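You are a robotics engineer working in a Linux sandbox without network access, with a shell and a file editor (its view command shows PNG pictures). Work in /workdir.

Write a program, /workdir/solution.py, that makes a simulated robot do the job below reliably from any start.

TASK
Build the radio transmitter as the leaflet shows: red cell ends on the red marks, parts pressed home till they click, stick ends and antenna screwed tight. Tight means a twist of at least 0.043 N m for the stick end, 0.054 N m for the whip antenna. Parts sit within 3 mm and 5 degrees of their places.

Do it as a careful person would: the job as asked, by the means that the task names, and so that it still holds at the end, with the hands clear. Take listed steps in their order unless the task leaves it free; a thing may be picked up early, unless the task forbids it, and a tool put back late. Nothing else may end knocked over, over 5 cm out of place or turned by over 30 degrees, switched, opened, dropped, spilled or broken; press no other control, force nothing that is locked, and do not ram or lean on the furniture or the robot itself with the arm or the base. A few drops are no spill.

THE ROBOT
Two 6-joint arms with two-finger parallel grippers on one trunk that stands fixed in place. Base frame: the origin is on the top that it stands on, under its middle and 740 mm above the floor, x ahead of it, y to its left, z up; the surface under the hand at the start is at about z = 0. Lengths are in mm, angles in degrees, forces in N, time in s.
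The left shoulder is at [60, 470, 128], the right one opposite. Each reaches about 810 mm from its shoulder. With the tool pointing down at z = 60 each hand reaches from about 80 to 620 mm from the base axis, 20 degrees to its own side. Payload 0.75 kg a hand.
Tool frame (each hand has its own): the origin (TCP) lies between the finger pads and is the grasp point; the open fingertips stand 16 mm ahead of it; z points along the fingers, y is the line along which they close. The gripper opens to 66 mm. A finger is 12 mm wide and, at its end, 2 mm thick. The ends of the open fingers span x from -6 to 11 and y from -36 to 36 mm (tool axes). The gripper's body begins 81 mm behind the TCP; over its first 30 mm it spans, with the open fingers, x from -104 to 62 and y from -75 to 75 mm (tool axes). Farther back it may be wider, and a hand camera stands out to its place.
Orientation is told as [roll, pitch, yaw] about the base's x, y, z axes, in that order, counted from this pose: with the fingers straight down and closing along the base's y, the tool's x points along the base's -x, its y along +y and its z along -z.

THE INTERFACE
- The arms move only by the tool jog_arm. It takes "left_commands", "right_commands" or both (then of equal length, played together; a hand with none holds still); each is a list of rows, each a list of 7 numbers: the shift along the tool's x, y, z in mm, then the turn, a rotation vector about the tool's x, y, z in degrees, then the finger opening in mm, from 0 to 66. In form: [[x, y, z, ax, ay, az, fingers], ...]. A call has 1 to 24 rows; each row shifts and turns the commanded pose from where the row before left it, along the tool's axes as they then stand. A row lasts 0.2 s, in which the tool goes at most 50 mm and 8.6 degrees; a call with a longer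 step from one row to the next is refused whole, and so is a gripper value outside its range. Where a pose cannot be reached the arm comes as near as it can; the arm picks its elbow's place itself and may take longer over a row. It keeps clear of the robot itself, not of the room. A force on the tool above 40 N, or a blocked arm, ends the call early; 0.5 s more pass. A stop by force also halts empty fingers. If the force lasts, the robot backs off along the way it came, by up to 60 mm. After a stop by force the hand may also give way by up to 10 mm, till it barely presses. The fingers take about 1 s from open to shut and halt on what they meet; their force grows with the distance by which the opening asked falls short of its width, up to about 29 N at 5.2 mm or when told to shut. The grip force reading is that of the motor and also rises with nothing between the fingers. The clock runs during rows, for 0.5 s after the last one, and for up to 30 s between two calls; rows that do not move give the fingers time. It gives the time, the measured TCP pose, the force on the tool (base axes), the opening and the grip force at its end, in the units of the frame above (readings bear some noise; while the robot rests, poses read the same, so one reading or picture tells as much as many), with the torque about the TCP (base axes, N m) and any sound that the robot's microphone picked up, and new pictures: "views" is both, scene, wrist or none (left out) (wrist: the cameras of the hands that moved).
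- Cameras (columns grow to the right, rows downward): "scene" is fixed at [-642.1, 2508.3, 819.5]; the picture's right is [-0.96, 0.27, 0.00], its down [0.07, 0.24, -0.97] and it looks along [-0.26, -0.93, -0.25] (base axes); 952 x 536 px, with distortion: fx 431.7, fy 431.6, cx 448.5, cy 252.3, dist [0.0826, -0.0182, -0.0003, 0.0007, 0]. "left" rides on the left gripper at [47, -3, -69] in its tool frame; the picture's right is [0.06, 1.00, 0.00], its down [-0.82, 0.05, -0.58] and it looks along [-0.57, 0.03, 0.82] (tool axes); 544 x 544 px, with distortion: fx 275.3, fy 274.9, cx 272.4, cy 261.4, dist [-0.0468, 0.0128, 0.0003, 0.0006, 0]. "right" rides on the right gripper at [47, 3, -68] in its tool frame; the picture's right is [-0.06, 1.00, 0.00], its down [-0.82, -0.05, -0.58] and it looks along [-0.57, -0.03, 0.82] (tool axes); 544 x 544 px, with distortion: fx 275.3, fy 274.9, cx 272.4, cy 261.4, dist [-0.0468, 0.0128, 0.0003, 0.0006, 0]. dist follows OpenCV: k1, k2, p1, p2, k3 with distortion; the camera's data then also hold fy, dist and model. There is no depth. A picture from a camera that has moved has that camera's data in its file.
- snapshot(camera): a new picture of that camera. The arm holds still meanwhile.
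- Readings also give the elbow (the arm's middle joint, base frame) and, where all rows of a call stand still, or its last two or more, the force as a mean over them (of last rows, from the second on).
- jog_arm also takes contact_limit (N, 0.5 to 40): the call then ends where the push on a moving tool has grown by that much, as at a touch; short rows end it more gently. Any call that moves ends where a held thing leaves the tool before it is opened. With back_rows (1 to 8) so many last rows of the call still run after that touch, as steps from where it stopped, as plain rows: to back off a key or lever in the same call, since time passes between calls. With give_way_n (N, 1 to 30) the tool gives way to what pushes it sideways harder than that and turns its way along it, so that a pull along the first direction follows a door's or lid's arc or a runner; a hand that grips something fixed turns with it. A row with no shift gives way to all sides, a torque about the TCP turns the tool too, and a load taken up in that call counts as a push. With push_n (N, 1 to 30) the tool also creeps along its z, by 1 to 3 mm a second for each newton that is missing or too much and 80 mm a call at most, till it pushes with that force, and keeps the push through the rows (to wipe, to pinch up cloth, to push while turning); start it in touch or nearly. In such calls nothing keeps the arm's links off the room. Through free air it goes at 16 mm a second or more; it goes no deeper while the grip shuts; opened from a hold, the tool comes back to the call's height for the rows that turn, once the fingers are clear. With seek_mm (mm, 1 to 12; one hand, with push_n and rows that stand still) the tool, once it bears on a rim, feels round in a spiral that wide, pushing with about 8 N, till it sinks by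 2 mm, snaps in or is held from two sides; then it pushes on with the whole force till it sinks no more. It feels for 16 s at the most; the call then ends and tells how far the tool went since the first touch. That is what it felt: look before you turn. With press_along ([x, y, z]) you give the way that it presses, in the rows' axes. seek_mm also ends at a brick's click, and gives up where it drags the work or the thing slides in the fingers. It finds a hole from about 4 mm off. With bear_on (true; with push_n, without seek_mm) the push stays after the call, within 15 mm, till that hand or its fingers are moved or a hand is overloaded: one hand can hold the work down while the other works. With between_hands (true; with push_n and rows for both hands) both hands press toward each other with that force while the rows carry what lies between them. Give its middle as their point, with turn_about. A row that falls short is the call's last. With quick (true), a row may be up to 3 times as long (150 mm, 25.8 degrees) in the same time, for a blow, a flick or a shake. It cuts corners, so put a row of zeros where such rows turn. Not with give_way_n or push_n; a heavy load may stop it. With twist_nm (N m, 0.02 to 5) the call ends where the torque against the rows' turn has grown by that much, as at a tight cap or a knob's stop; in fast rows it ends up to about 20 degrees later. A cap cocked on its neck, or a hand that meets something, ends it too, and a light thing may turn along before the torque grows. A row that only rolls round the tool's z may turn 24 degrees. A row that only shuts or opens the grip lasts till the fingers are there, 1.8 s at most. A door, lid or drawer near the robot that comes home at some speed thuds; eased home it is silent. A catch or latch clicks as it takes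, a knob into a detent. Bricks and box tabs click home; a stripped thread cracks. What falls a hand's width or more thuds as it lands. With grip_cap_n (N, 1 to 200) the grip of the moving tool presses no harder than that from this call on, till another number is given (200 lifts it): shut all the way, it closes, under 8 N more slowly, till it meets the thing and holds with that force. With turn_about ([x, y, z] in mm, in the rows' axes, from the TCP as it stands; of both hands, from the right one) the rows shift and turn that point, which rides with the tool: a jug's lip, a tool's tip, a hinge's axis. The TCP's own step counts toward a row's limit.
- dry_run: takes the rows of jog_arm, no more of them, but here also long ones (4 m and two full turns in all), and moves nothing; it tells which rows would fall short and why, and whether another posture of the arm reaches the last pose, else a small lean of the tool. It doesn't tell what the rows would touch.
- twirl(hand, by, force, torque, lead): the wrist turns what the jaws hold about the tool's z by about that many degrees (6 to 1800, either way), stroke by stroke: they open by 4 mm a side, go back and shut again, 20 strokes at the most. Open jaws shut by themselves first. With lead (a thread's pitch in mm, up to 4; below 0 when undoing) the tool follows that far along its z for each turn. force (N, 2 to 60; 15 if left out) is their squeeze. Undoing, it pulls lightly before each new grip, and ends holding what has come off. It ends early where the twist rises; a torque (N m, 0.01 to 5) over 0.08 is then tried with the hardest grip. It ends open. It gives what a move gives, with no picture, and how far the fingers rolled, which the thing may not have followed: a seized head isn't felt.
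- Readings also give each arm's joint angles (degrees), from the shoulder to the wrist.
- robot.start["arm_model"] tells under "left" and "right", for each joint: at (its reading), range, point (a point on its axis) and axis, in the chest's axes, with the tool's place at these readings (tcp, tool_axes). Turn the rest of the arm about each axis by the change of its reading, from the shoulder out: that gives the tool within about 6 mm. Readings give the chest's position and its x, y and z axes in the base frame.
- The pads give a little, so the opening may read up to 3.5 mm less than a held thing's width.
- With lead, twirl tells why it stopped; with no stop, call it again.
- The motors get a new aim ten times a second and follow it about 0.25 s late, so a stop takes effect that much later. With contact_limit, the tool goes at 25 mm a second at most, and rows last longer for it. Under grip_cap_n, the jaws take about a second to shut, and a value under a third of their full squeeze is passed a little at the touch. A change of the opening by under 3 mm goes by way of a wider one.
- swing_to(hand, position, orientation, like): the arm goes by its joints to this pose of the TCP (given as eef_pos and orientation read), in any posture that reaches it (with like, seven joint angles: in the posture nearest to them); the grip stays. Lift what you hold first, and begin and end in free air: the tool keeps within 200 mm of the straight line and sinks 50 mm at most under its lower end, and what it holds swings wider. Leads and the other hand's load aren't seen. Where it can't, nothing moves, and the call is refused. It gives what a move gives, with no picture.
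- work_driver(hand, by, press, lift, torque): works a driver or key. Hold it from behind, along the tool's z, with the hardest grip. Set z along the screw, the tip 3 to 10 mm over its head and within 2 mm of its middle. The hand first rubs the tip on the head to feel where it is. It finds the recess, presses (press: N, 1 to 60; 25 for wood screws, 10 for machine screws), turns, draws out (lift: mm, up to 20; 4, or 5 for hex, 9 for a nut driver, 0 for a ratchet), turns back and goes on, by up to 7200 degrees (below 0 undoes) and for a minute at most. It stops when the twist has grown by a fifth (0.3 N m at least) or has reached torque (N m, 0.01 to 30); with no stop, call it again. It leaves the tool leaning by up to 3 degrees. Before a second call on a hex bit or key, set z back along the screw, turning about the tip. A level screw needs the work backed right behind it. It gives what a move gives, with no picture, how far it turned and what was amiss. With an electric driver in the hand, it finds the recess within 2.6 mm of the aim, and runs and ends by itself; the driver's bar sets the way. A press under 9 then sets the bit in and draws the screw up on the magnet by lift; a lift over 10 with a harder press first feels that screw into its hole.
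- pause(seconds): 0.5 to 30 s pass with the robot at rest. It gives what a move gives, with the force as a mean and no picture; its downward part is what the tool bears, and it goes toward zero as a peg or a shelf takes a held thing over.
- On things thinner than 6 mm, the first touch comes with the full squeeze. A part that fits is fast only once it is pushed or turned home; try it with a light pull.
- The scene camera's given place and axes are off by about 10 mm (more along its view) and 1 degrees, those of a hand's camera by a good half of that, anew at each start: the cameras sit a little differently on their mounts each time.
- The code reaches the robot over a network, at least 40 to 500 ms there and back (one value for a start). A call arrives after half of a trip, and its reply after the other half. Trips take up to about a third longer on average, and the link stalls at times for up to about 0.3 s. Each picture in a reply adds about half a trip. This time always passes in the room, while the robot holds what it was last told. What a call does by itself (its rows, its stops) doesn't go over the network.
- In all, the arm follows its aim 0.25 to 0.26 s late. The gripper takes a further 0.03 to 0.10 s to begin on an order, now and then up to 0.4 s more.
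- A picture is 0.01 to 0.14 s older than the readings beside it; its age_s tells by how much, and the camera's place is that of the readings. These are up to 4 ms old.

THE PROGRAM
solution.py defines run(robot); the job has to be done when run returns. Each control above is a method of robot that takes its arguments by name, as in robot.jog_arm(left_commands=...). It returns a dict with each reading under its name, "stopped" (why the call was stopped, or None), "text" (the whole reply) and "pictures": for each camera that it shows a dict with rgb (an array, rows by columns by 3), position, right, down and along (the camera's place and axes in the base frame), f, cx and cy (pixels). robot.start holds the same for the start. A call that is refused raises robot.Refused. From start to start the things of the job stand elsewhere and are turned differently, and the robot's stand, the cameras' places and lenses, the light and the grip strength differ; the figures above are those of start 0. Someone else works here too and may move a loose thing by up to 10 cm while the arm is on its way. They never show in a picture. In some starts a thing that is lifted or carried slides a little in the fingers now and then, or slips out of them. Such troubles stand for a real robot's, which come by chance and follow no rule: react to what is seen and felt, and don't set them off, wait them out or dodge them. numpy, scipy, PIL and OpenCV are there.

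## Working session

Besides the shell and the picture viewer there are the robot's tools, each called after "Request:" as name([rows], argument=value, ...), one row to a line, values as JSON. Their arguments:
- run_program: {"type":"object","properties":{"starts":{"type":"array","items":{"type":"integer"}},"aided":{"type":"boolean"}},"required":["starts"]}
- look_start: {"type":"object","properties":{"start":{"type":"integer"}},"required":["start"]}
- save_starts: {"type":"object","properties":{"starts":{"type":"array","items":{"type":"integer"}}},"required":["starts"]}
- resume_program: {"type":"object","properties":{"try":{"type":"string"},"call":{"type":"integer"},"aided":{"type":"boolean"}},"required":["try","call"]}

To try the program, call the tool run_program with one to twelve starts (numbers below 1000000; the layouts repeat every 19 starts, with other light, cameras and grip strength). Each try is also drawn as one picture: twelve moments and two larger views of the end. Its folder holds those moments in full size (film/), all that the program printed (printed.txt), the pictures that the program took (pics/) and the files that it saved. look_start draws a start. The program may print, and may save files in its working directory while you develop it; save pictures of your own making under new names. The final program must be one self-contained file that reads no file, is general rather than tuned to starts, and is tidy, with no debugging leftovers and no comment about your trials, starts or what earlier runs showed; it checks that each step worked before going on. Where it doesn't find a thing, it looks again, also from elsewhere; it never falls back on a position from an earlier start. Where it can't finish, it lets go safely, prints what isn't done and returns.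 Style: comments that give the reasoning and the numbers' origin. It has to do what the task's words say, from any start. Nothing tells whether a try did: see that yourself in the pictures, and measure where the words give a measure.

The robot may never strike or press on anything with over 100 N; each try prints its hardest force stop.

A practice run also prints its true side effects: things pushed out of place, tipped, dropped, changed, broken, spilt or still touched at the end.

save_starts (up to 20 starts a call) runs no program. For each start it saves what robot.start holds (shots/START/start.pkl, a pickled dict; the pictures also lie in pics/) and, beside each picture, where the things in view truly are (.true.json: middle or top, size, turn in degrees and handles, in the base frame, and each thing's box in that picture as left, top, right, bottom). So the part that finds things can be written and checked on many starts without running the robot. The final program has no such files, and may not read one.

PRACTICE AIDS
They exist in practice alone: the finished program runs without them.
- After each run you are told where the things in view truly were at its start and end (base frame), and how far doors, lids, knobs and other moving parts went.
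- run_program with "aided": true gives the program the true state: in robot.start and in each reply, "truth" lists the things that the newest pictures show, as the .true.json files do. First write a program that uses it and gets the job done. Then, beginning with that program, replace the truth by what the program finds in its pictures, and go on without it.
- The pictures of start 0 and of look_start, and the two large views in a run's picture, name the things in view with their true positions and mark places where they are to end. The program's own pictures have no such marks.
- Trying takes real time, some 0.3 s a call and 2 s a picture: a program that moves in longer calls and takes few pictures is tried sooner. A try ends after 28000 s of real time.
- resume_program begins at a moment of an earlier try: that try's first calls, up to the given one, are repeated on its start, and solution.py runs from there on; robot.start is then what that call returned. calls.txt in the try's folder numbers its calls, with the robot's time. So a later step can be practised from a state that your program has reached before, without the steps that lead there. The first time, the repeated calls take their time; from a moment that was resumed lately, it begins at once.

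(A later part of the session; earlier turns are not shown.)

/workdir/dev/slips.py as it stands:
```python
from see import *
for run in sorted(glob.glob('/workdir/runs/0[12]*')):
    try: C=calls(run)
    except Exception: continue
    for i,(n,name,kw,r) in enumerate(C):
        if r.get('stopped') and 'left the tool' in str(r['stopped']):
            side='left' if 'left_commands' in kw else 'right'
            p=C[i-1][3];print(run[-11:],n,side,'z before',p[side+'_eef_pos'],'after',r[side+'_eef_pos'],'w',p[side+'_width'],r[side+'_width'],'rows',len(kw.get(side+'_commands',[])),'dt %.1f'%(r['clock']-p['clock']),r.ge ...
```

Request:
run_program(starts=[103,104,105,106,107,108,109,110,111,112,113,114], aided=true)

```text
start 103: the program ran to its end; ended at 1243 s after 493 calls; force stops 0; side effects: none; picture: runs/029_start103/film.png
truly, at the start (base frame, mm): transmitter case middle [324.0, 63.0, 20.0], turned -89.0 degrees; stick gimbal middle [144.0, -57.0, 23.0], turned 106.0 degrees; stick gimbal middle [118.0, 139.0, 23.0], turned 123.0 degrees; screen module middle [273.0, 257.0, 11.0], turned 125.0 degrees; gimbal bezel middle [320.0, 347.0, 8.0], turned 84.0 degrees; stick end middle [412.0, -108.0, 8.0], turned 44.0 degrees; button module middle [506.0, -99.0, 14.0], turned 150.0 degrees; round cell middle [571.0, -265.0, 9.0], turned 138.0 degrees; gimbal bezel middle [415.0, 294.0, 8.0], turned 104.0 degrees; stick end middle [412.0, -215.0, 8.0], turned -8.0 degrees; trim wheel middle [279.0, -188.0, 8.0], turned 46.0 degrees; round cell middle [456.0, -98.0, 9.0], turned -84.0 degrees; battery cover middle [470.0, 128.0, 11.0], turned -79.0 degrees; whip antenna middle [490.0, -190.0, 48.0], turned -90.0 degrees; drone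 battery middle [290.0, -280.0, 11.0], turned -84.0 degrees; flight controller middle [380.0, -280.0, 4.0], turned -102.0 degrees
truly, at the end (base frame, mm): transmitter case middle [319.0, 61.0, 20.0], turned -87.0 degrees; stick gimbal middle [332.0, 5.0, 43.0], turned 3.0 degrees; stick gimbal middle [326.0, 117.0, 43.0], turned -178.0 degrees; screen module middle [325.0, 61.0, 31.0], turned -87.0 degrees; gimbal bezel middle [327.0, 117.0, 38.0], turned 3.0 degrees; stick end middle [326.0, 117.0, 66.0], turned 45.0 degrees; button module middle [369.0, 141.0, 33.0], turned -88.0 degrees; trim wheel middle [374.0, 21.0, 38.0], turned -58.0 degrees; gimbal bezel middle [332.0, 5.0, 38.0], turned 93.0 degrees; stick end middle [332.0, 5.0, 66.0], turned 41.0 degrees; button module middle [376.0, -15.0, 34.0], turned -87.0 degrees; trim wheel middle [370.0, 105.0, 38.0], turned 48.0 degrees; battery cover middle [271.0, 58.0, 31.0], turned -87.0 degrees; whip antenna middle [372.0, 63.0, 73.0], turned -67.0 degrees; propeller tube middle [297.0, 475.0, 43.0], turned -90.0 degrees; top deck middle [316.0, -360.0, 16.0], turned -90.0 degrees
Trouble: the gimbal is not where it was.
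The transmitter is built.

start 104: the program ran to its end; ended at 1163 s after 494 calls; force stops 0; side effects: none; picture: runs/029_start104/film.png
truly, at the start (base frame, mm): transmitter case middle [334.0, 0.0, 20.0], turned -90.0 degrees; stick gimbal middle [276.0, 149.0, 23.0], turned 165.0 degrees; stick gimbal middle [136.0, 18.0, 23.0], turned 136.0 degrees; screen module middle [495.0, 263.0, 11.0], turned 173.0 degrees; gimbal bezel middle [384.0, 205.0, 8.0], turned -6.0 degrees; button module middle [281.0, -283.0, 14.0], turned 15.0 degrees; trim wheel middle [360.0, -171.0, 8.0], turned 21.0 degrees; round cell middle [395.0, -259.0, 9.0], turned 91.0 degrees; gimbal bezel middle [276.0, 345.0, 8.0], turned -178.0 degrees; stick end middle [348.0, -231.0, 8.0], turned 155.0 degrees; button module middle [224.0, -11.0, 14.0], turned 68.0 degrees; trim wheel middle [579.0, -302.0, 8.0], turned 115.0 degrees; round cell middle [167.0, -142.0, 9.0], turned -14.0 degrees; battery cover middle [473.0, -62.0, 11.0], turned -98.0 degrees; whip antenna middle [490.0, -240.0, 48.0], turned -90.0 degrees; drone battery middle [290.0, -330.0, 11.0], turned -84.0 degrees
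truly, at the end (base frame, mm): transmitter case middle [328.0, -11.0, 20.0], turned -95.0 degrees; stick gimbal middle [343.0, 44.0, 43.0], turned 85.0 degrees; screen module middle [334.0, -11.0, 31.0], turned -95.0 degrees; gimbal bezel middle [343.0, 44.0, 38.0], turned -95.0 degrees; stick end middle [343.0, 44.0, 66.0], turned -137.0 degrees; button module middle [388.0, 62.0, 33.0], turned -95.0 degrees; trim wheel middle [385.0, 27.0, 38.0], turned -15.0 degrees; gimbal bezel middle [333.0, -67.0, 38.0], turned 85.0 degrees; battery cover middle [280.0, -7.0, 31.0], turned -95.0 degrees; whip antenna middle [381.0, -15.0, 73.0], turned -148.0 degrees; propeller tube middle [297.0, 425.0, 43.0], turned -90.0 degrees; field battery middle [225.0, 415.0, 28.0], turned -115.0 degrees; drone battery middle [290.0, -330.0, 11.0], turned -84.0 degrees; top deck middle [316.0, -410.0, 16.0], turned -90.0 degrees; cell checker middle [223.0, 488.0, 30.0], turned -90.0 degrees; field battery middle [295.0, 495.0, 28.0], turned -20.0 degrees
The transmitter is built.

start 105: the program ran to its end; ended at 1347 s after 552 calls; force stops 0; side effects: none; picture: runs/029_start105/film.png
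truly, at the start (base frame, mm): transmitter case middle [349.0, 23.0, 20.0], turned -91.0 degrees; stick gimbal middle [456.0, -172.0, 23.0], turned -92.0 degrees; stick gimbal middle [288.0, 215.0, 23.0], turned -155.0 degrees; screen module middle [526.0, 285.0, 11.0], turned 99.0 degrees; gimbal bezel middle [161.0, 191.0, 8.0], turned 67.0 degrees; stick end middle [436.0, -110.0, 8.0], turned 160.0 degrees; button module middle [521.0, -121.0, 14.0], turned 79.0 degrees; trim wheel middle [435.0, 159.0, 8.0], turned -102.0 degrees; round cell middle [175.0, -55.0, 9.0], turned 119.0 degrees; gimbal bezel middle [375.0, 234.0, 8.0], turned -131.0 degrees; stick end middle [538.0, -235.0, 8.0], turned -60.0 degrees; button module middle [108.0, -13.0, 14.0], turned 133.0 degrees; trim wheel middle [225.0, -24.0, 8.0], turned -98.0 degrees; round cell middle [236.0, -257.0, 9.0], turned 162.0 degrees; battery cover middle [489.0, -6.0, 11.0], turned 81.0 degrees; whip antenna middle [490.0, -240.0, 48.0], turned -90.0 degrees
truly, at the end (base frame, mm): transmitter case middle [346.0, 23.0, 20.0], turned -93.0 degrees; stick gimbal middle [353.0, -33.0, 43.0], turned 177.0 degrees; stick gimbal middle [359.0, 78.0, 43.0], turned 177.0 degrees; screen module middle [352.0, 22.0, 31.0], turned -94.0 degrees; gimbal bezel middle [353.0, -34.0, 38.0], turned 176.0 degrees; stick end middle [353.0, -33.0, 66.0], turned -135.0 degrees; button module middle [395.0, -58.0, 34.0], turned 89.0 degrees; trim wheel middle [402.0, 61.0, 38.0], turned -135.0 degrees; gimbal bezel middle [360.0, 78.0, 38.0], turned 177.0 degrees; stick end middle [359.0, 78.0, 66.0], turned -139.0 degrees; button module middle [404.0, 97.0, 34.0], turned 87.0 degrees; trim wheel middle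 [397.0, -22.0, 38.0], turned -101.0 degrees; battery cover middle [298.0, 26.0, 31.0], turned 87.0 degrees; whip antenna middle [399.0, 20.0, 73.0], turned -33.0 degrees; propeller tube middle [297.0, 425.0, 43.0], turned -90.0 degrees; field battery middle [225.0, 415.0, 28.0], turned -115.0 degrees
Trouble: the right arm fell short: stopped in row 9 (right hand): the held thing left the tool; the commanded pose is now the measured one.
The transmitter is built.

start 106: the program ran to its end; ended at 1408 s after 618 calls; force stops 0; side effects: none; picture: runs/029_start106/film.png
truly, at the start (base frame, mm): transmitter case middle [415.0, 52.0, 20.0], turned -128.0 degrees; stick gimbal middle [388.0, 285.0, 23.0], turned 139.0 degrees; stick gimbal middle [163.0, 48.0, 23.0], turned -119.0 degrees; screen module middle [262.0, 147.0, 11.0], turned -73.0 degrees; gimbal bezel middle [375.0, 411.0, 8.0], turned -71.0 degrees; stick end middle [431.0, -210.0, 8.0], turned -3.0 degrees; button module middle [399.0, -133.0, 14.0], turned -129.0 degrees; trim wheel middle [327.0, 210.0, 8.0], turned 144.0 degrees; round cell middle [221.0, -107.0, 12.0], turned -14.0 degrees; gimbal bezel middle [215.0, 282.0, 8.0], turned -52.0 degrees; stick end middle [438.0, -152.0, 8.0], turned -14.0 degrees; button module middle [183.0, -242.0, 14.0], turned 77.0 degrees; trim wheel middle [359.0, -175.0, 8.0], turned 110.0 degrees; round cell middle [270.0, -210.0, 9.0], turned 62.0 degrees; battery cover middle [203.0, -29.0, 11.0], turned -168.0 degrees; whip antenna middle [490.0, -190.0, 48.0], turned -90.0 degrees
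truly, at the end (base frame, mm): transmitter case middle [412.0, 48.0, 20.0], turned -129.0 degrees; stick gimbal middle [454.0, 86.0, 43.0], turned 51.0 degrees; stick gimbal middle [385.0, -1.0, 43.0], turned -129.0 degrees; screen module middle [417.0, 44.0, 31.0], turned -129.0 degrees; gimbal bezel middle [385.0, -2.0, 38.0], turned -39.0 degrees; stick end middle [385.0, -1.0, 66.0], turned 48.0 degrees; button module middle [405.0, -46.0, 34.0], turned -128.0 degrees; gimbal bezel middle [455.0, 86.0, 38.0], turned -128.0 degrees; stick end middle [454.0, 86.0, 66.0], turned 81.0 degrees; button module middle [502.0, 76.0, 34.0], turned 50.0 degrees; trim wheel middle [427.0, -18.0, 38.0], turned 130.0 degrees; battery cover middle [374.0, 78.0, 31.0], turned 51.0 degrees; whip antenna middle [453.0, 15.0, 73.0], turned -77.0 degrees; propeller tube middle [297.0, 475.0, 43.0], turned -90.0 degrees; top deck middle [316.0, -360.0, 16.0], turned -90.0 degrees; field battery middle [225.0, 465.0, 28.0], turned -115.0 degrees
The transmitter is built.

start 107: the program ran to its end; ended at 1267 s after 504 calls; force stops 0; side effects: none; picture: runs/029_start107/film.png
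truly, at the start (base frame, mm): transmitter case middle [323.0, 109.0, 20.0], turned -91.0 degrees; stick gimbal middle [133.0, 171.0, 23.0], turned -28.0 degrees; stick gimbal middle [423.0, 347.0, 23.0], turned -31.0 degrees; screen module middle [111.0, 252.0, 11.0], turned 169.0 degrees; gimbal bezel middle [307.0, 329.0, 8.0], turned -165.0 degrees; stick end middle [330.0, 241.0, 8.0], turned 87.0 degrees; button module middle [332.0, -134.0, 14.0], turned -92.0 degrees; trim wheel middle [456.0, 275.0, 8.0], turned -164.0 degrees; round cell middle [166.0, 94.0, 9.0], turned 90.0 degrees; gimbal bezel middle [275.0, 440.0, 8.0], turned 152.0 degrees; button module middle [202.0, -84.0, 14.0], turned 51.0 degrees; trim wheel middle [563.0, -177.0, 8.0], turned -70.0 degrees; round cell middle [393.0, -33.0, 9.0], turned 179.0 degrees; battery cover middle [474.0, 51.0, 11.0], turned -91.0 degrees; whip antenna middle [490.0, -140.0, 48.0], turned -90.0 degrees; drone battery middle [290.0, -230.0, 11.0], turned -84.0 degrees
truly, at the end (base frame, mm): transmitter case middle [316.0, 115.0, 20.0], turned -91.0 degrees; stick gimbal middle [325.0, 59.0, 43.0], turned 89.0 degrees; stick gimbal middle [326.0, 170.0, 43.0], turned -1.0 degrees; screen module middle [322.0, 115.0, 31.0], turned -91.0 degrees; gimbal bezel middle [326.0, 170.0, 38.0], turned 89.0 degrees; stick end middle [325.0, 59.0, 66.0], turned 86.0 degrees; button module middle [370.0, 192.0, 33.0], turned -91.0 degrees; trim wheel middle [368.0, 72.0, 38.0], turned 165.0 degrees; gimbal bezel middle [325.0, 59.0, 38.0], turned 89.0 degrees; stick end middle [326.0, 170.0, 66.0], turned 49.0 degrees; button module middle [368.0, 36.0, 33.0], turned 90.0 degrees; trim wheel middle [369.0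, 156.0, 38.0], turned 19.0 degrees; battery cover middle [268.0, 115.0, 31.0], turned -91.0 degrees; whip antenna middle [369.0, 114.0, 73.0], turned -104.0 degrees; top deck middle [316.0, -310.0, 16.0], turned -90.0 degrees; propeller tube middle [297.0, 525.0, 43.0], turned -90.0 degrees
Trouble: the button is not where it was.
The transmitter is built.

start 108: the program ran to its end; ended at 1301 s after 466 calls; force stops 0; side effects: none; picture: runs/029_start108/film.png
truly, at the start (base frame, mm): transmitter case middle [334.0, 0.0, 20.0], turned -90.0 degrees; stick gimbal middle [195.0, 112.0, 23.0], turned 162.0 degrees; stick gimbal middle [177.0, 33.0, 23.0], turned -155.0 degrees; screen module middle [452.0, 182.0, 11.0], turned 2.0 degrees; gimbal bezel middle [353.0, 162.0, 8.0], turned 158.0 degrees; stick end middle [469.0, -279.0, 8.0], turned 107.0 degrees; button module middle [463.0, 60.0, 14.0], turned -122.0 degrees; trim wheel middle [541.0, -364.0, 8.0], turned -151.0 degrees; round cell middle [355.0, -139.0, 9.0], turned 156.0 degrees; gimbal bezel middle [327.0, 243.0, 8.0], turned -76.0 degrees; stick end middle [429.0, 61.0, 8.0], turned -74.0 degrees; button module middle [434.0, -250.0, 14.0], turned 46.0 degrees; trim wheel middle [234.0, -290.0, 8.0], turned -93.0 degrees; round cell middle [124.0, -121.0, 9.0], turned 66.0 degrees; battery cover middle [473.0, -133.0, 11.0], turned -107.0 degrees; whip antenna middle [490.0, -240.0, 48.0], turned -90.0 degrees
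truly, at the end (base frame, mm): transmitter case middle [331.0, 7.0, 20.0], turned -88.0 degrees; stick gimbal middle [339.0, 63.0, 43.0], turned -88.0 degrees; stick gimbal middle [342.0, -48.0, 43.0], turned -178.0 degrees; screen module middle [337.0, 7.0, 31.0], turned -88.0 degrees; gimbal bezel middle [339.0, 63.0, 38.0], turned 92.0 degrees; stick end middle [342.0, -48.0, 66.0], turned 138.0 degrees; button module middle [381.0, 86.0, 34.0], turned -90.0 degrees; trim wheel middle [385.0, -33.0, 38.0], turned -91.0 degrees; gimbal bezel middle [342.0, -49.0, 38.0], turned -88.0 degrees; stick end middle [339.0, 63.0, 66.0], turned 144.0 degrees; button module middle [386.0, -69.0, 33.0], turned 91.0 degrees; trim wheel middle [382.0, 51.0, 38.0], turned -92.0 degrees; battery cover middle [283.0, 6.0, 31.0], turned -88.0 degrees; whip antenna middle [384.0, 9.0, 73.0], turned -109.0 degrees; propeller tube middle [297.0, 425.0, 43.0], turned -90.0 degrees; field battery middle [225.0, 415.0, 28.0], turned -115.0 degrees
The transmitter is built.

start 109: the program ran to its end; ended at 1485 s after 587 calls; force stops 0; side effects: none; picture: runs/029_start109/film.png
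truly, at the start (base frame, mm): transmitter case middle [377.0, 77.0, 20.0], turned -82.0 degrees; stick gimbal middle [354.0, 386.0, 23.0], turned 58.0 degrees; stick gimbal middle [208.0, 202.0, 23.0], turned -146.0 degrees; screen module middle [473.0, 248.0, 11.0], turned 87.0 degrees; gimbal bezel middle [247.0, 363.0, 8.0], turned -89.0 degrees; stick end middle [492.0, 31.0, 8.0], turned -129.0 degrees; button module middle [449.0, -117.0, 14.0], turned -10.0 degrees; trim wheel middle [381.0, 218.0, 8.0], turned -32.0 degrees; round cell middle [197.0, -79.0, 9.0], turned 120.0 degrees; gimbal bezel middle [168.0, 278.0, 8.0], turned 78.0 degrees; stick end middle [625.0, -162.0, 8.0], turned 163.0 degrees; trim wheel middle [506.0, -219.0, 8.0], turned -125.0 degrees; round cell middle [359.0, -159.0, 9.0], turned 107.0 degrees; battery cover middle [218.0, 58.0, 11.0], turned -73.0 degrees; whip antenna middle [490.0, -140.0, 48.0], turned -90.0 degrees; drone battery middle [290.0, -230.0, 11.0], turned -84.0 degrees
truly, at the end (base frame, mm): transmitter case middle [369.0, 83.0, 20.0], turned -84.0 degrees; stick gimbal middle [384.0, 29.0, 43.0], turned 6.0 degrees; stick gimbal middle [373.0, 140.0, 43.0], turned -174.0 degrees; screen module middle [375.0, 84.0, 31.0], turned -84.0 degrees; gimbal bezel middle [373.0, 140.0, 38.0], turned -174.0 degrees; stick end middle [384.0, 29.0, 66.0], turned 150.0 degrees; trim wheel middle [418.0, 130.0, 38.0], turned -55.0 degrees; gimbal bezel middle [385.0, 28.0, 38.0], turned 95.0 degrees; stick end middle [373.0, 140.0, 66.0], turned 175.0 degrees; button module middle [414.0, 166.0, 33.0], turned 95.0 degrees; trim wheel middle [426.0, 47.0, 38.0], turned -89.0 degrees; battery cover middle [321.0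, 78.0, 31.0], turned -84.0 degrees; whip antenna middle [422.0, 88.0, 73.0], turned -107.0 degrees; top deck middle [316.0, -310.0, 16.0], turned -90.0 degrees; propeller tube middle [297.0, 525.0, 43.0], turned -90.0 degrees; quadcopter frame middle [365.0, -480.0, 36.0], turned -90.0 degrees
Trouble: the button is not where it was.
Trouble: a pose is out of reach.
The transmitter is built.

start 110: the program ran to its end; ended at 1372 s after 586 calls; force stops 0; side effects: none; picture: runs/029_start110/film.png
truly, at the start (base frame, mm): transmitter case middle [199.0, 58.0, 20.0], turned -158.0 degrees; stick gimbal middle [209.0, 213.0, 23.0], turned 151.0 degrees; stick gimbal middle [357.0, 205.0, 23.0], turned -10.0 degrees; screen module middle [153.0, 285.0, 11.0], turned 162.0 degrees; gimbal bezel middle [288.0, 212.0, 8.0], turned -178.0 degrees; stick end middle [362.0, -142.0, 8.0], turned -40.0 degrees; button module middle [402.0, -50.0, 14.0], turned -72.0 degrees; trim wheel middle [408.0, -162.0, 8.0], turned 64.0 degrees; round cell middle [249.0, -201.0, 9.0], turned -143.0 degrees; gimbal bezel middle [435.0, 288.0, 8.0], turned -62.0 degrees; stick end middle [154.0, -173.0, 8.0], turned 149.0 degrees; button module middle [407.0, 4.0, 14.0], turned -3.0 degrees; trim wheel middle [483.0, -119.0, 8.0], turned -48.0 degrees; round cell middle [535.0, -241.0, 9.0], turned -11.0 degrees; battery cover middle [479.0, 71.0, 11.0], turned -77.0 degrees; whip antenna middle [490.0, -190.0, 48.0], turned -90.0 degrees
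truly, at the end (base frame, mm): transmitter case middle [201.0, 44.0, 20.0], turned -162.0 degrees; stick gimbal middle [257.0, 52.0, 43.0], turned 18.0 degrees; stick gimbal middle [150.0, 18.0, 43.0], turned 19.0 degrees; screen module middle [202.0, 39.0, 31.0], turned -162.0 degrees; gimbal bezel middle [150.0, 18.0, 38.0], turned -72.0 degrees; stick end middle [257.0, 52.0, 66.0], turned -16.0 degrees; button module middle [143.0, -30.0, 33.0], turned -162.0 degrees; trim wheel middle [257.0, 7.0, 38.0], turned 112.0 degrees; gimbal bezel middle [257.0, 52.0, 38.0], turned -162.0 degrees; stick end middle [150.0, 18.0, 66.0], turned 171.0 degrees; button module middle [291.0, 18.0, 33.0], turned 19.0 degrees; trim wheel middle [177.0, -19.0, 38.0], turned -1.0 degrees; battery cover middle [186.0, 90.0, 31.0], turned -162.0 degrees; whip antenna middle [217.0, -6.0, 73.0], turned -100.0 degrees; propeller tube middle [297.0, 475.0, 43.0], turned -90.0 degrees; top deck middle [316.0, -360.0, 16.0], turned -90.0 degrees
Trouble: a pose is out of reach.
Trouble: a pose is out of reach.
The transmitter is built.

start 111: the program ran to its end; ended at 1242 s after 493 calls; force stops 0; side effects: none; picture: runs/029_start111/film.png
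truly, at the start (base frame, mm): transmitter case middle [237.0, 7.0, 20.0], turned 13.0 degrees; stick gimbal middle [227.0, 227.0, 23.0], turned -31.0 degrees; stick gimbal middle [455.0, -85.0, 23.0], turned -131.0 degrees; screen module middle [463.0, 370.0, 11.0], turned -34.0 degrees; gimbal bezel middle [411.0, 255.0, 8.0], turned 55.0 degrees; stick end middle [460.0, 150.0, 8.0], turned 36.0 degrees; button module middle [442.0, -158.0, 14.0], turned 86.0 degrees; trim wheel middle [321.0, -222.0, 8.0], turned -37.0 degrees; round cell middle [329.0, 169.0, 9.0], turned 26.0 degrees; stick end middle [449.0, -241.0, 8.0], turned -44.0 degrees; trim wheel middle [258.0, -205.0, 8.0], turned -71.0 degrees; round cell middle [171.0, -161.0, 9.0], turned 152.0 degrees; battery cover middle [381.0, -18.0, 11.0], turned -91.0 degrees; whip antenna middle [490.0, -190.0, 48.0], turned -90.0 degrees; drone battery middle [290.0, -280.0, 11.0], turned -84.0 degrees; transmitter leaflet middle [619.0, 140.0, 133.0], turned -92.0 degrees
truly, at the end (base frame, mm): transmitter case middle [230.0, 1.0, 20.0], turned 18.0 degrees; stick gimbal middle [281.0, 27.0, 43.0], turned 17.0 degrees; stick gimbal middle [174.0, -6.0, 43.0], turned -73.0 degrees; screen module middle [228.0, 7.0, 31.0], turned 18.0 degrees; gimbal bezel middle [174.0, -6.0, 38.0], turned 107.0 degrees; stick end middle [281.0, 27.0, 66.0], turned -3.0 degrees; button module middle [289.0, 75.0, 34.0], turned -160.0 degrees; trim wheel middle [254.0, 64.0, 38.0], turned 11.0 degrees; gimbal bezel middle [281.0, 27.0, 38.0], turned 108.0 degrees; button module middle [140.0, 28.0, 34.0], turned 16.0 degrees; trim wheel middle [174.0, 39.0, 38.0], turned -54.0 degrees; battery cover middle [245.0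, -45.0, 31.0], turned -162.0 degrees; whip antenna middle [214.0, 52.0, 73.0], turned -89.0 degrees; propeller tube middle [297.0, 475.0, 43.0], turned -90.0 degrees; top deck middle [316.0, -360.0, 16.0], turned -90.0 degrees; field battery middle [225.0, 465.0, 28.0], turned -115.0 degrees
Trouble: the cell is not where it was.
The transmitter is built.

start 112: the program ran to its end; ended at 1139 s after 460 calls; force stops 0; side effects: none; picture: runs/029_start112/film.png
truly, at the start (base frame, mm): transmitter case middle [352.0, -13.0, 20.0], turned -96.0 degrees; stick gimbal middle [312.0, 209.0, 23.0], turned 30.0 degrees; stick gimbal middle [413.0, 249.0, 23.0], turned 174.0 degrees; screen module middle [460.0, 315.0, 11.0], turned 89.0 degrees; gimbal bezel middle [98.0, 148.0, 8.0], turned 31.0 degrees; stick end middle [499.0, -189.0, 8.0], turned -146.0 degrees; button module middle [405.0, -181.0, 14.0], turned 42.0 degrees; trim wheel middle [225.0, 82.0, 8.0], turned -173.0 degrees; round cell middle [183.0, 31.0, 9.0], turned -83.0 degrees; gimbal bezel middle [459.0, 175.0, 8.0], turned -76.0 degrees; stick end middle [369.0, -164.0, 8.0], turned -137.0 degrees; button module middle [509.0, 35.0, 14.0], turned 113.0 degrees; trim wheel middle [376.0, -232.0, 8.0], turned -155.0 degrees; round cell middle [164.0, -123.0, 9.0], turned -172.0 degrees; battery cover middle [464.0, 19.0, 11.0], turned -90.0 degrees; whip antenna middle [490.0, -240.0, 48.0], turned -90.0 degrees
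truly, at the end (base frame, mm): transmitter case middle [342.0, -13.0, 20.0], turned -98.0 degrees; stick gimbal middle [359.0, 41.0, 43.0], turned 83.0 degrees; stick gimbal middle [344.0, -70.0, 43.0], turned 171.0 degrees; screen module middle [348.0, -14.0, 31.0], turned -98.0 degrees; gimbal bezel middle [344.0, -70.0, 38.0], turned -8.0 degrees; stick end middle [359.0, 41.0, 66.0], turned -43.0 degrees; trim wheel middle [400.0, 21.0, 38.0], turned 178.0 degrees; gimbal bezel middle [359.0, 41.0, 38.0], turned -98.0 degrees; button module middle [405.0, 57.0, 33.0], turned 80.0 degrees; battery cover middle [294.0, -7.0, 31.0], turned -98.0 degrees; whip antenna middle [394.0, -20.0, 73.0], turned -95.0 degrees; propeller tube middle [297.0, 425.0, 43.0], turned -90.0 degrees; field battery middle [225.0, 415.0, 28.0], turned -115.0 degrees; drone battery middle [290.0, -330.0, 11.0], turned -84.0 degrees; top deck middle [316.0, -410.0, 16.0], turned -90.0 degrees; cell checker middle [223.0, 488.0, 30.0], turned -90.0 degrees
The transmitter is built.

start 113: the program ran to its end; ended at 1332 s after 500 calls; force stops 0; side effects: none; picture: runs/029_start113/film.png
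truly, at the start (base frame, mm): transmitter case middle [288.0, 20.0, 20.0], turned 179.0 degrees; stick gimbal middle [301.0, 184.0, 23.0], turned -120.0 degrees; stick gimbal middle [406.0, 292.0, 23.0], turned 29.0 degrees; screen module middle [446.0, 221.0, 11.0], turned -108.0 degrees; gimbal bezel middle [376.0, 370.0, 8.0], turned -74.0 degrees; stick end middle [443.0, -82.0, 8.0], turned -170.0 degrees; button module middle [442.0, -142.0, 14.0], turned 179.0 degrees; trim wheel middle [418.0, 20.0, 8.0], turned 144.0 degrees; round cell middle [107.0, 91.0, 9.0], turned 159.0 degrees; gimbal bezel middle [124.0, 191.0, 8.0], turned 110.0 degrees; stick end middle [471.0, -242.0, 8.0], turned -25.0 degrees; button module middle [403.0, -112.0, 14.0], turned -122.0 degrees; trim wheel middle [159.0, -169.0, 8.0], turned 27.0 degrees; round cell middle [263.0, -125.0, 14.0], turned -156.0 degrees; battery cover middle [473.0, 73.0, 11.0], turned -94.0 degrees; whip antenna middle [490.0, -190.0, 48.0], turned -90.0 degrees
truly, at the end (base frame, mm): transmitter case middle [286.0, 15.0, 20.0], turned 178.0 degrees; stick gimbal middle [230.0, 6.0, 43.0], turned -92.0 degrees; stick gimbal middle [342.0, 3.0, 43.0], turned -1.0 degrees; screen module middle [286.0, 9.0, 31.0], turned 178.0 degrees; gimbal bezel middle [342.0, 3.0, 38.0], turned 88.0 degrees; button module middle [206.0, -36.0, 34.0], turned 178.0 degrees; trim wheel middle [242.0, -37.0, 38.0], turned 112.0 degrees; gimbal bezel middle [230.0, 6.0, 38.0], turned 178.0 degrees; stick end middle [230.0, 6.0, 66.0], turned 34.0 degrees; button module middle [362.0, -41.0, 34.0], turned 178.0 degrees; trim wheel middle [326.0, -39.0, 38.0], turned 26.0 degrees; battery cover middle [287.0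, 63.0, 31.0], turned -1.0 degrees; whip antenna middle [284.0, -38.0, 73.0], turned -77.0 degrees; propeller tube middle [297.0, 475.0, 43.0], turned -90.0 degrees; top deck middle [316.0, -360.0, 16.0], turned -90.0 degrees; field battery middle [225.0, 465.0, 28.0], turned -115.0 degrees
Trouble: the gimbal is not where it was.
The transmitter is built.

start 114: the program ran to its end; ended at 1147 s after 488 calls; force stops 0; side effects: none; picture: runs/029_start114/film.png
truly, at the start (base frame, mm): transmitter case middle [334.0, 50.0, 20.0], turned -90.0 degrees; stick gimbal middle [489.0, 283.0, 23.0], turned -86.0 degrees; stick gimbal middle [171.0, 247.0, 23.0], turned 12.0 degrees; screen module middle [235.0, 196.0, 11.0], turned -81.0 degrees; gimbal bezel middle [310.0, 246.0, 8.0], turned 152.0 degrees; stick end middle [468.0, 207.0, 8.0], turned -179.0 degrees; button module middle [211.0, -308.0, 14.0], turned 172.0 degrees; trim wheel middle [507.0, -56.0, 8.0], turned 178.0 degrees; round cell middle [102.0, -30.0, 9.0], turned -158.0 degrees; gimbal bezel middle [98.0, 92.0, 8.0], turned -10.0 degrees; stick end middle [393.0, -71.0, 8.0], turned -162.0 degrees; button module middle [364.0, -212.0, 14.0], turned -86.0 degrees; trim wheel middle [437.0, -216.0, 8.0], turned -92.0 degrees; round cell middle [219.0, -5.0, 9.0], turned -114.0 degrees; battery cover middle [444.0, -28.0, 11.0], turned -97.0 degrees; whip antenna middle [490.0, -190.0, 48.0], turned -90.0 degrees
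truly, at the end (base frame, mm): transmitter case middle [321.0, 59.0, 20.0], turned -90.0 degrees; stick gimbal middle [331.0, 114.0, 43.0], turned -180.0 degrees; stick gimbal middle [331.0, 3.0, 43.0], turned 0.0 degrees; screen module middle [327.0, 59.0, 31.0], turned -90.0 degrees; gimbal bezel middle [331.0, 115.0, 38.0], turned 90.0 degrees; stick end middle [331.0, 114.0, 66.0], turned 161.0 degrees; button module middle [374.0, -19.0, 35.0], turned 90.0 degrees; trim wheel middle [374.0, 101.0, 38.0], turned -152.0 degrees; gimbal bezel middle [331.0, 3.0, 38.0], turned 0.0 degrees; stick end middle [331.0, 3.0, 66.0], turned -157.0 degrees; button module middle [374.0, 137.0, 33.0], turned 90.0 degrees; trim wheel middle [374.0, 17.0, 38.0], turned -62.0 degrees; battery cover middle [273.0, 58.0, 31.0], turned -90.0 degrees; whip antenna middle [374.0, 59.0, 73.0], turned -63.0 degrees; propeller tube middle [297.0, 475.0, 43.0], turned -90.0 degrees; top deck middle [316.0, -360.0, 16.0], turned -90.0 degrees
The transmitter is built.
```

```bash
cd /workdir/dev; python chk.py 029; grep -H TROUBLE ../runs/029*/log.txt | cut -c9-420; python slips.py | grep 029
```

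```text
029_start103 OK
029_start104 OK
029_start105 OK
029_start106 OK
029_start107 [('screen', (0, 12), array([504. ,  -0.1,  -0. ,  -0. ,   0. ,   2. ]))]
029_start108 OK
029_start109 OK
029_start110 OK
029_start111 OK
029_start112 OK
029_start113 OK
029_start114 [('button', (78, 59), array([488. ,   0. ,   0. ,   1.5,   0. ,   0. ]))]
029_start103/log.txt:[212 1015s] TROUBLE the gimbal is not where it was [('place', 'goal = self.fetch(kind)'), ('fetch', 'if not self.approach(part, plan.grasp):'), ('approach', 'raise Trouble(f"the {part.kind.name} is not where it was")')]
029_start105/log.txt:[150 801s] TROUBLE the right arm fell short: stopped in row 9 (right hand): the held thing left the tool; the commanded pose is now the measured one [('place', 'goal = self.fetch(kind)'), ('fetch', 'load.see(withdraw(arm, kind))'), ('withdraw', 'return arm.look(*(arm.leaned_out(shifted(arm.pose, Z * rise)'), ('look', 'self.move(*targets, views="wrist", **options)'), ('move', 'self.follow(
029_start107/log.txt:[67 430s] TROUBLE the button is not where it was [('place', 'goal = self.fetch(kind)'), ('fetch', 'if not self.approach(part, plan.grasp):'), ('approach', 'raise Trouble(f"the {part.kind.name} is not where it was")')]
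029_start109/log.txt:[87 498s] TROUBLE the button is not where it was [('place', 'goal = self.fetch(kind)'), ('fetch', 'if not self.approach(part, plan.grasp):'), ('approach', 'raise Trouble(f"the {part.kind.name} is not where it was")')]
029_start109/log.txt:[203 1018s] TROUBLE a pose is out of reach [('place', 'snapped = fitting.enter(self.load)'), ('enter', 'self.line_up(load)'), ('line_up', 'self.arm.move(self.over(load, height), pace=6, views="wrist"'), ('move', 'for joints in self.path(targets, pace):'), ('path', 'raise Trouble("a pose is out of reach")')]
029_start110/log.txt:[194 943s] TROUBLE a pose is out of reach [('place', 'snapped = fitting.enter(self.load)'), ('enter', 'self.line_up(load)'), ('line_up', 'self.arm.move(self.over(load, height), pace=6, views="wrist"'), ('move', 'for joints in self.path(targets, pace):'), ('path', 'raise Trouble("a pose is out of reach")')]
029_start110/log.txt:[232 1126s] TROUBLE a pose is out of reach [('place', 'snapped = fitting.enter(self.load)'), ('enter', 'self.line_up(load)'), ('line_up', 'self.arm.move(self.over(load, height), pace=6, views="wrist"'), ('move', 'for joints in self.path(targets, pace):'), ('path', 'raise Trouble("a pose is out of reach")')]
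029_start111/log.txt:[131 749s] TROUBLE the cell is not where it was [('place', 'goal = self.fetch(kind)'), ('fetch', 'if not self.approach(part, plan.grasp):'), ('approach', 'raise Trouble(f"the {part.kind.name} is not where it was")')]
029_start113/log.txt:[217 1097s] TROUBLE the gimbal is not where it was [('place', 'goal = self.fetch(kind)'), ('fetch', 'if not self.approach(part, plan.grasp):'), ('approach', 'raise Trouble(f"the {part.kind.name} is not where it was")')]
```

```bash
cd /workdir && for a in "109 175 204" "110 170 233"; do set -- $a; echo "== $1"; awk -v a=$2 -v b=$3 '{n=substr($1,2)+0} n>=a&&n<=b' runs/029_start$1/log.txt | grep -E "PLAN|held|seen offset|BLOCK|ENTER|TROUB|sink" | cut -c1-150; done; echo == 114; grep -A28 "PLAN button" runs/029_start114/log.txt | grep -E "PLAN|ENTER|press|BLOCK|seen off" | cut -c1-150;  echo == 107; grep -A28 "PLAN screen" runs/029_start107/log.txt | grep -E "PLAN|ENTER|press|BLOCK|seen off" | cut -c1-150
```

```text
== 109
[178 909s] PLAN cell [ 359.38 -155.47] right 180 0 1.25  [ 40. -42.] 0.00
[185 931s]    held 0.82 84.52 change [ 0.25 -0.15  1.34  0.01 -0.71  0.15] vs ideal [ 0.33 -0.15  1.46  0.01 -0.71  0.15] w 16.50 
[187 947s]    held 0.52 53.64 change [ 0.29  0.18  0.14 -0.02 -0.47  0.13] vs ideal [ 0.61  0.03  1.6  -0.01 -1.19  0.28] w 16.50 
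[187 947s]   seen offset [-2.48 -0.28 51.23 -0.33 -0.1   0.37]
[188 953s]    held 0.45 47.45 change [ 0.25  0.17  0.06 -0.02 -0.48  0.12] vs ideal [ 0.58  0.03  1.52 -0.01 -1.2   0.26] w 16.50 
[188 953s]   seen offset [-0.76  0.26 35.39  0.2   0.06  0.16]
[189 959s]    sink to 31.00 [ 0.81 -0.27 27.68 -0.   -0.04 -0.04] aim [-0.32  0.11] F [0.  0.9 0.8]
[190 963s]    sink to 22.68 [-0.88  0.81 28.09  0.29  0.26  0.06] aim [ 0.03 -0.22] F [-4.8 -9.   0.5]
[191 968s]    held 0.39 41.01 change [ 0.09  0.19  0.23 -0.02  0.1   0.1 ] vs ideal [ 0.41  0.05  1.69 -0.01 -0.61  0.24] w 16.50 
[191 968s]   seen offset [ 0.53  0.75 27.98  0.28  0.31  0.64]
[191 968s]   BLOCKED cell 28.20
[193 978s]    held 0.43 44.79 change [ 0.33  0.12  0.19 -0.01 -0.55  0.15] vs ideal [ 0.66 -0.03  1.65 -0.   -1.26  0.3 ] w 16.50 
[193 978s]   seen offset [ 0.53  0.36 41.34  0.24  0.28  0.33]
[194 983s]    sink to 31.00 [-1.87  0.89 34.04  0.22  0.38 -0.17] aim [ 0.77 -0.57] F [1.2 2.2 4.3]
[195 986s]    sink to 29.04 [-2.41  0.89 33.65  0.41  0.79 -0.18] aim [ 1.5  -0.93] F [4.7 9.  1.7]
[196 990s]    held 0.45 46.39 change [ 0.14  0.15  0.06 -0.01  0.16  0.15] vs ideal [ 0.46  0.01  1.52 -0.01 -0.56  0.3 ] w 16.50 
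[196 990s]   seen offset [-2.36  0.88 33.58  0.44  0.78 -0.15]
[196 990s]   BLOCKED cell 34.09
[198 997s]    held 0.44 44.87 change [ 0.13  0.13  0.03 -0.01  0.15  0.16] vs ideal [ 0.45 -0.01  1.49 -0.   -0.57  0.3 ] w 16.50 
[198 997s]   seen offset [ 2.99 -1.62 35.14 -0.39 -0.44 -0.1 ]
[199 1002s]    held 0.44 45.69 change [ 0.19  0.14  0.11 -0.01  0.1   0.16] vs ideal [ 0.52 -0.    1.57 -0.   -0.61  0.31] w 16.50 
[199 1002s]   seen offset [ 0.82  0.34 37.49 -0.03 -0.14 -0.09]
[200 1007s]    sink to 31.00 [-0.76  1.12 30.61  0.36  0.27 -0.09] aim [ 1.5  -1.38] F [1.5 1.6 4.6]
[201 1011s]    sink to 25.61 [-0.81  0.95 29.21  0.46  0.38 -0.1 ] aim [ 1.5 -1.5] F [4.3 6.4 0.1]
[202 1015s]    held 0.52 46.26 change [-1.78  0.35 -0.52  0.03  8.5   0.38] vs ideal [-1.45  0.2   0.92  0.03  7.79  0.53] w 16.50 SLID
[202 1015s]   seen offset [-2.84  1.27 29.08  0.48  8.87  0.3 ]
[202 1015s]   BLOCKED cell 34.18
[203 1018s] TROUBLE a pose is out of reach [('place', 'snapped = fitting.enter(self.load)'), ('enter', 'self.line_up(load)'), ('line_up', 'self.arm.mo
[204 1027s]    held 0.73 69.93 change [-0.27 -0.08 -0.32  0.04  0.53 -0.43] vs ideal [-1.75  0.11  0.64  0.04  8.32  0.1 ] w 16.50 
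== 110
[175 854s]    held 0.87 86.72 change [ 0.97 -0.08  1.62 -0.02 -0.02 -0.05] vs ideal [-0.3  -0.08  0.28 -0.02 -0.02 -0.05] w 16.20 
[177 869s]    held 0.70 70.22 change [ 0.07 -0.06  0.07 -0.04 -0.15 -0.23] vs ideal [-0.23 -0.14  0.35 -0.06 -0.17 -0.28] w 16.20 
[177 869s]   seen offset [-1.11 -4.32 50.22  0.01 -0.34 -0.67]
[178 875s]    held 0.74 74.27 change [ 0.41 -0.04  0.37 -0.02 -0.33 -0.12] vs ideal [ 0.11 -0.12  0.65 -0.04 -0.35 -0.17] w 16.20 
[178 875s]   seen offset [-1.   -1.52 35.9  -0.04 -0.19 -0.28]
[179 879s]    held 0.72 72.60 change [ 0.22 -0.02  0.24 -0.02 -0.24 -0.09] vs ideal [-0.08 -0.1   0.52 -0.03 -0.26 -0.14] w 16.20 
[179 879s]   seen offset [-0.93 -1.16 37.17 -0.31  0.41 -0.34]
[180 883s]    held 0.73 72.55 change [ 0.38 -0.07  0.34 -0.03 -0.3  -0.15] vs ideal [ 0.08 -0.15  0.62 -0.04 -0.33 -0.2 ] w 16.20 
[180 883s]   seen offset [-0.09  0.06 37.22 -0.09  0.19 -0.47]
[181 887s]    sink to 31.00 [ 0.43  0.35 30.58  0.   -0.22 -0.1 ] aim [-0.17 -0.14] F [-0.4  2.6  2.3]
[182 890s]    sink to 25.58 [ 0.71 -0.03 27.9  -0.08  0.08 -0.05] aim [-0.45 -0.13] F [ 0.2 -0.3  1.1]
[183 894s]    sink to 22.90 [-0.04 -3.06 27.74 -0.65  0.09 -0.04] aim [-0.44  1.1 ] F [ -3.7 -10.6  -0.6]
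[184 897s]    held 0.56 52.14 change [ 0.15 -0.09  0.18 -0.03 -0.19 -0.18] vs ideal [-0.15 -0.17  0.46 -0.05 -0.22 -0.23] w 16.20 
[184 898s]   seen offset [ 0.42 -2.38 27.64 -0.63  0.15  0.18]
[184 898s]   BLOCKED cell 27.82
[186 906s]    held 0.72 71.94 change [ 0.18 -0.06  0.19 -0.03 -0.19 -0.19] vs ideal [-0.12 -0.15  0.47 -0.05 -0.21 -0.24] w 16.20 
[186 906s]   seen offset [ 0.44 -1.24 42.38 -0.41  0.   -0.05]
[187 911s]    held 0.79 78.51 change [ 0.3  -0.02  0.3  -0.   -0.23 -0.02] vs ideal [-0.   -0.1   0.58 -0.02 -0.26 -0.07] w 16.20 
[187 911s]   seen offset [ 1.17  1.73 33.16  0.15 -0.19  0.13]
[188 917s]    held 0.73 73.37 change [ 0.18 -0.06  0.19 -0.03 -0.2  -0.17] vs ideal [-0.12 -0.15  0.47 -0.05 -0.22 -0.22] w 16.20 
[188 917s]   seen offset [-0.77 -0.38 40.74  0.05 -0.01 -0.28]
[189 921s]    sink to 31.00 [-1.74  0.89 31.69  0.06  0.28 -0.04] aim [0.26 0.74] F [-0.2  5.6  8.4]
[190 926s]    sink to 26.69 [-1.72  0.15 29.18 -0.23  0.39 -0.22] aim [0.95 0.68] F [0.8 2.8 7.5]
[191 930s]    sink to 24.18 [-0.45  0.37 25.57 -0.23  0.29 -0.11] aim [1.13 0.53] F [1.9 7.4 9.2]
[192 934s]    sink to 20.57 [-0.46  0.14 25.47 -0.23  0.38 -0.01] aim [1.31 0.48] F [ 0.1  4.  12.7]
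[193 939s]    held 0.47 46.19 change [-9.29 -0.01 -4.03 -0.07 16.99 -0.16] vs ideal [-9.59 -0.09 -3.75 -0.08 16.97 -0.21] w 16.20 SLID
[193 939s]   seen offset [-8.89 -0.11 21.43 -0.38 17.55  0.3 ]
[193 939s]   BLOCKED cell 31.45
[194 943s] TROUBLE a pose is out of reach [('place', 'snapped = fitting.enter(self.load)'), ('enter', 'self.line_up(load)'), ('line_up', 'self.arm.mov
[195 951s]    held 0.79 81.74 change [ 5.95  0.09  7.28  0.04 -5.75  0.26] vs ideal [-1.78 -0.02  1.48 -0.01 11.22  0.04] w 16.20 SLID
[197 957s]    sink to 1.97 [ 0.92  0.98  2.1   0.07  0.24 -0.26] aim [0.94 0.09] F [-0.1 -0.5  1.7]
[198 959s]    sink to -1.40 [-0.    0.72  0.09  0.07  0.64 -0.25] aim [ 0.94 -0.2 ] F [ 0.  -1.8 13.8]
[199 962s]    sink to -3.41 [-1.42  0.    0.27 -0.02  0.84 -0.13] aim [ 1.5 -0.2] F [-2.3 -6.3 13.8]
[219 1064s] PLAN cell [ 182.46 -254.21] right 180 -20 4.40  [-40. -42.] 0.00
[225 1094s]    held 0.80 81.78 change [ 0.2  -0.09  0.6  -0.05 -0.72 -0.27] vs ideal [ 1.26 -0.09  0.35 -0.05 -0.72 -0.27] w 16.20 
[226 1103s]    held 0.68 71.05 change [-0.   -0.09 -7.02  0.03 -1.08  0.14] vs ideal [ 1.35 -0.19 -6.67 -0.03 -1.8  -0.13] w 16.20 SLID
[226 1103s]   seen offset [-0.5  -0.14 42.99 -0.08 -1.93  0.22]
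[227 1107s]    held 0.73 78.06 change [-0.37  0.06  0.36  0.04  2.45  0.19] vs ideal [ 0.97 -0.12 -6.33  0.01  0.64  0.05] w 16.20 SLID
[227 1107s]   seen offset [-0.54  1.55 33.05  0.43  2.    0.26]
[228 1111s]    held 0.74 78.98 change [ 0.01 -0.02  0.01 -0.    0.06  0.  ] vs ideal [ 0.99 -0.14 -6.32  0.01  0.7   0.06] w 16.20 
[228 1112s]   seen offset [-0.54  0.06 41.88 -0.42  0.06  0.16]
[229 1116s]    sink to 31.00 [ 0.4  -0.22 26.51  0.34  0.25  0.23] aim [-0.16  0.09] F [0.1 3.9 3. ]
[230 1119s]    sink to 21.51 [ 0.29 -0.54 25.79 -0.04  0.16  0.07] aim [-0.28  0.31] F [-2.2  2.5 12.3]
[231 1122s]    held 0.52 54.86 change [-7.16  0.18 -2.9   0.09 15.74  0.11] vs ideal [-6.22  0.05 -9.14  0.1  16.39  0.17] w 16.20 SLID
[231 1122s]   seen offset [-6.17 -0.24 22.87  0.03 16.06  0.43]
[231 1122s]   BLOCKED cell 31.98
[232 1126s] TROUBLE a pose is out of reach [('place', 'snapped = fitting.enter(self.load)'), ('enter', 'self.line_up(load)'), ('line_up', 'self.arm.mo
[233 1134s]    held 0.61 64.50 change [ 0.6  -0.02  0.86 -0.01 -0.9  -0.12] vs ideal [-5.4   0.03 -8.49  0.07 15.49  0.05] w 16.20 
== 114
[62 404s] PLAN button [ 221.01 -308.44] right 270 0 0.08  [78. 59.] 180.00
[71 446s]   seen offset [-1.14  0.37 49.09 -0.14  0.28 -0.31]
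[72 452s]   seen offset [-0.35  0.31 29.82  0.31  0.23 -0.32]
[76 467s]   seen offset [-0.12 -0.28 21.64 -0.12 -0.1   0.36]
[76 467s]   ENTERED button 0 21.67
[79 479s] PLAN button [ 372.04 -213.17] right 270 0 9.01 relay [180.  45.] 180.00
[80 486s] PLAN button [ 372.12 -212.7 ] right 90 0 9.01 relay [180.  45.] 0.00
[94 536s] PLAN button [179.56  45.44] left 90 0 0.01  [-78.  59.] 0.00
[96 547s] PLAN button [179.78  45.55] left 270 0 0.01  [-78.  59.] 180.00
[104 577s]   seen offset [-0.2  -0.63 50.6   0.06 -0.02  0.  ]
[105 584s]   seen offset [-0.27  0.68 34.08  0.03 -0.02  0.31]
[109 598s]   seen offset [-0.02 -0.48 24.21 -0.28  0.12 -0.05]
[109 598s]   ENTERED button 0 24.26
[110 601s]    press 10 [394.84 128.73  36.55] F [ 2.5 -1.2  7.1] 
[111 605s]    press 18 [394.2  129.63  33.52] F [ 5.3 -5.9  7.8] snap
[114 612s] PLAN wheel [ 446.39 -216.06] right 30 -10 1.00  [42. 59.] 120.00
[122 644s]   seen offset [-0.13  0.06 57.49  0.28  0.33 -0.52]
== 107
[45 337s] PLAN screen [115.46 251.58] left 90 0 0.01  [ 0. 12.] 0.00
[54 387s]   seen offset [-0.53 -0.7  43.76 -1.57 -0.15  0.15]
[55 391s]   seen offset [ 0.02  0.02 31.98 -0.13 -0.01  0.01]
[58 400s]   seen offset [ 0.01 -0.04 27.34  0.27 -0.2   0.06]
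[58 400s]   ENTERED screen 0 27.50
[59 403s]    press 10 [334.96 107.73  45.07] F [ 1.7 -2.4  4.9] 
[60 407s]    press 18 [334.63 107.94  44.05] F [ 5.4 -6.1  7.8] 
[61 410s]    press 25 [333.17 109.32  38.79] F [ 6.1 -7.6 10.2] snap
[64 416s] PLAN button [205.64 -84.34] left 180 0 0.82  [78. 59.] 180.00
```

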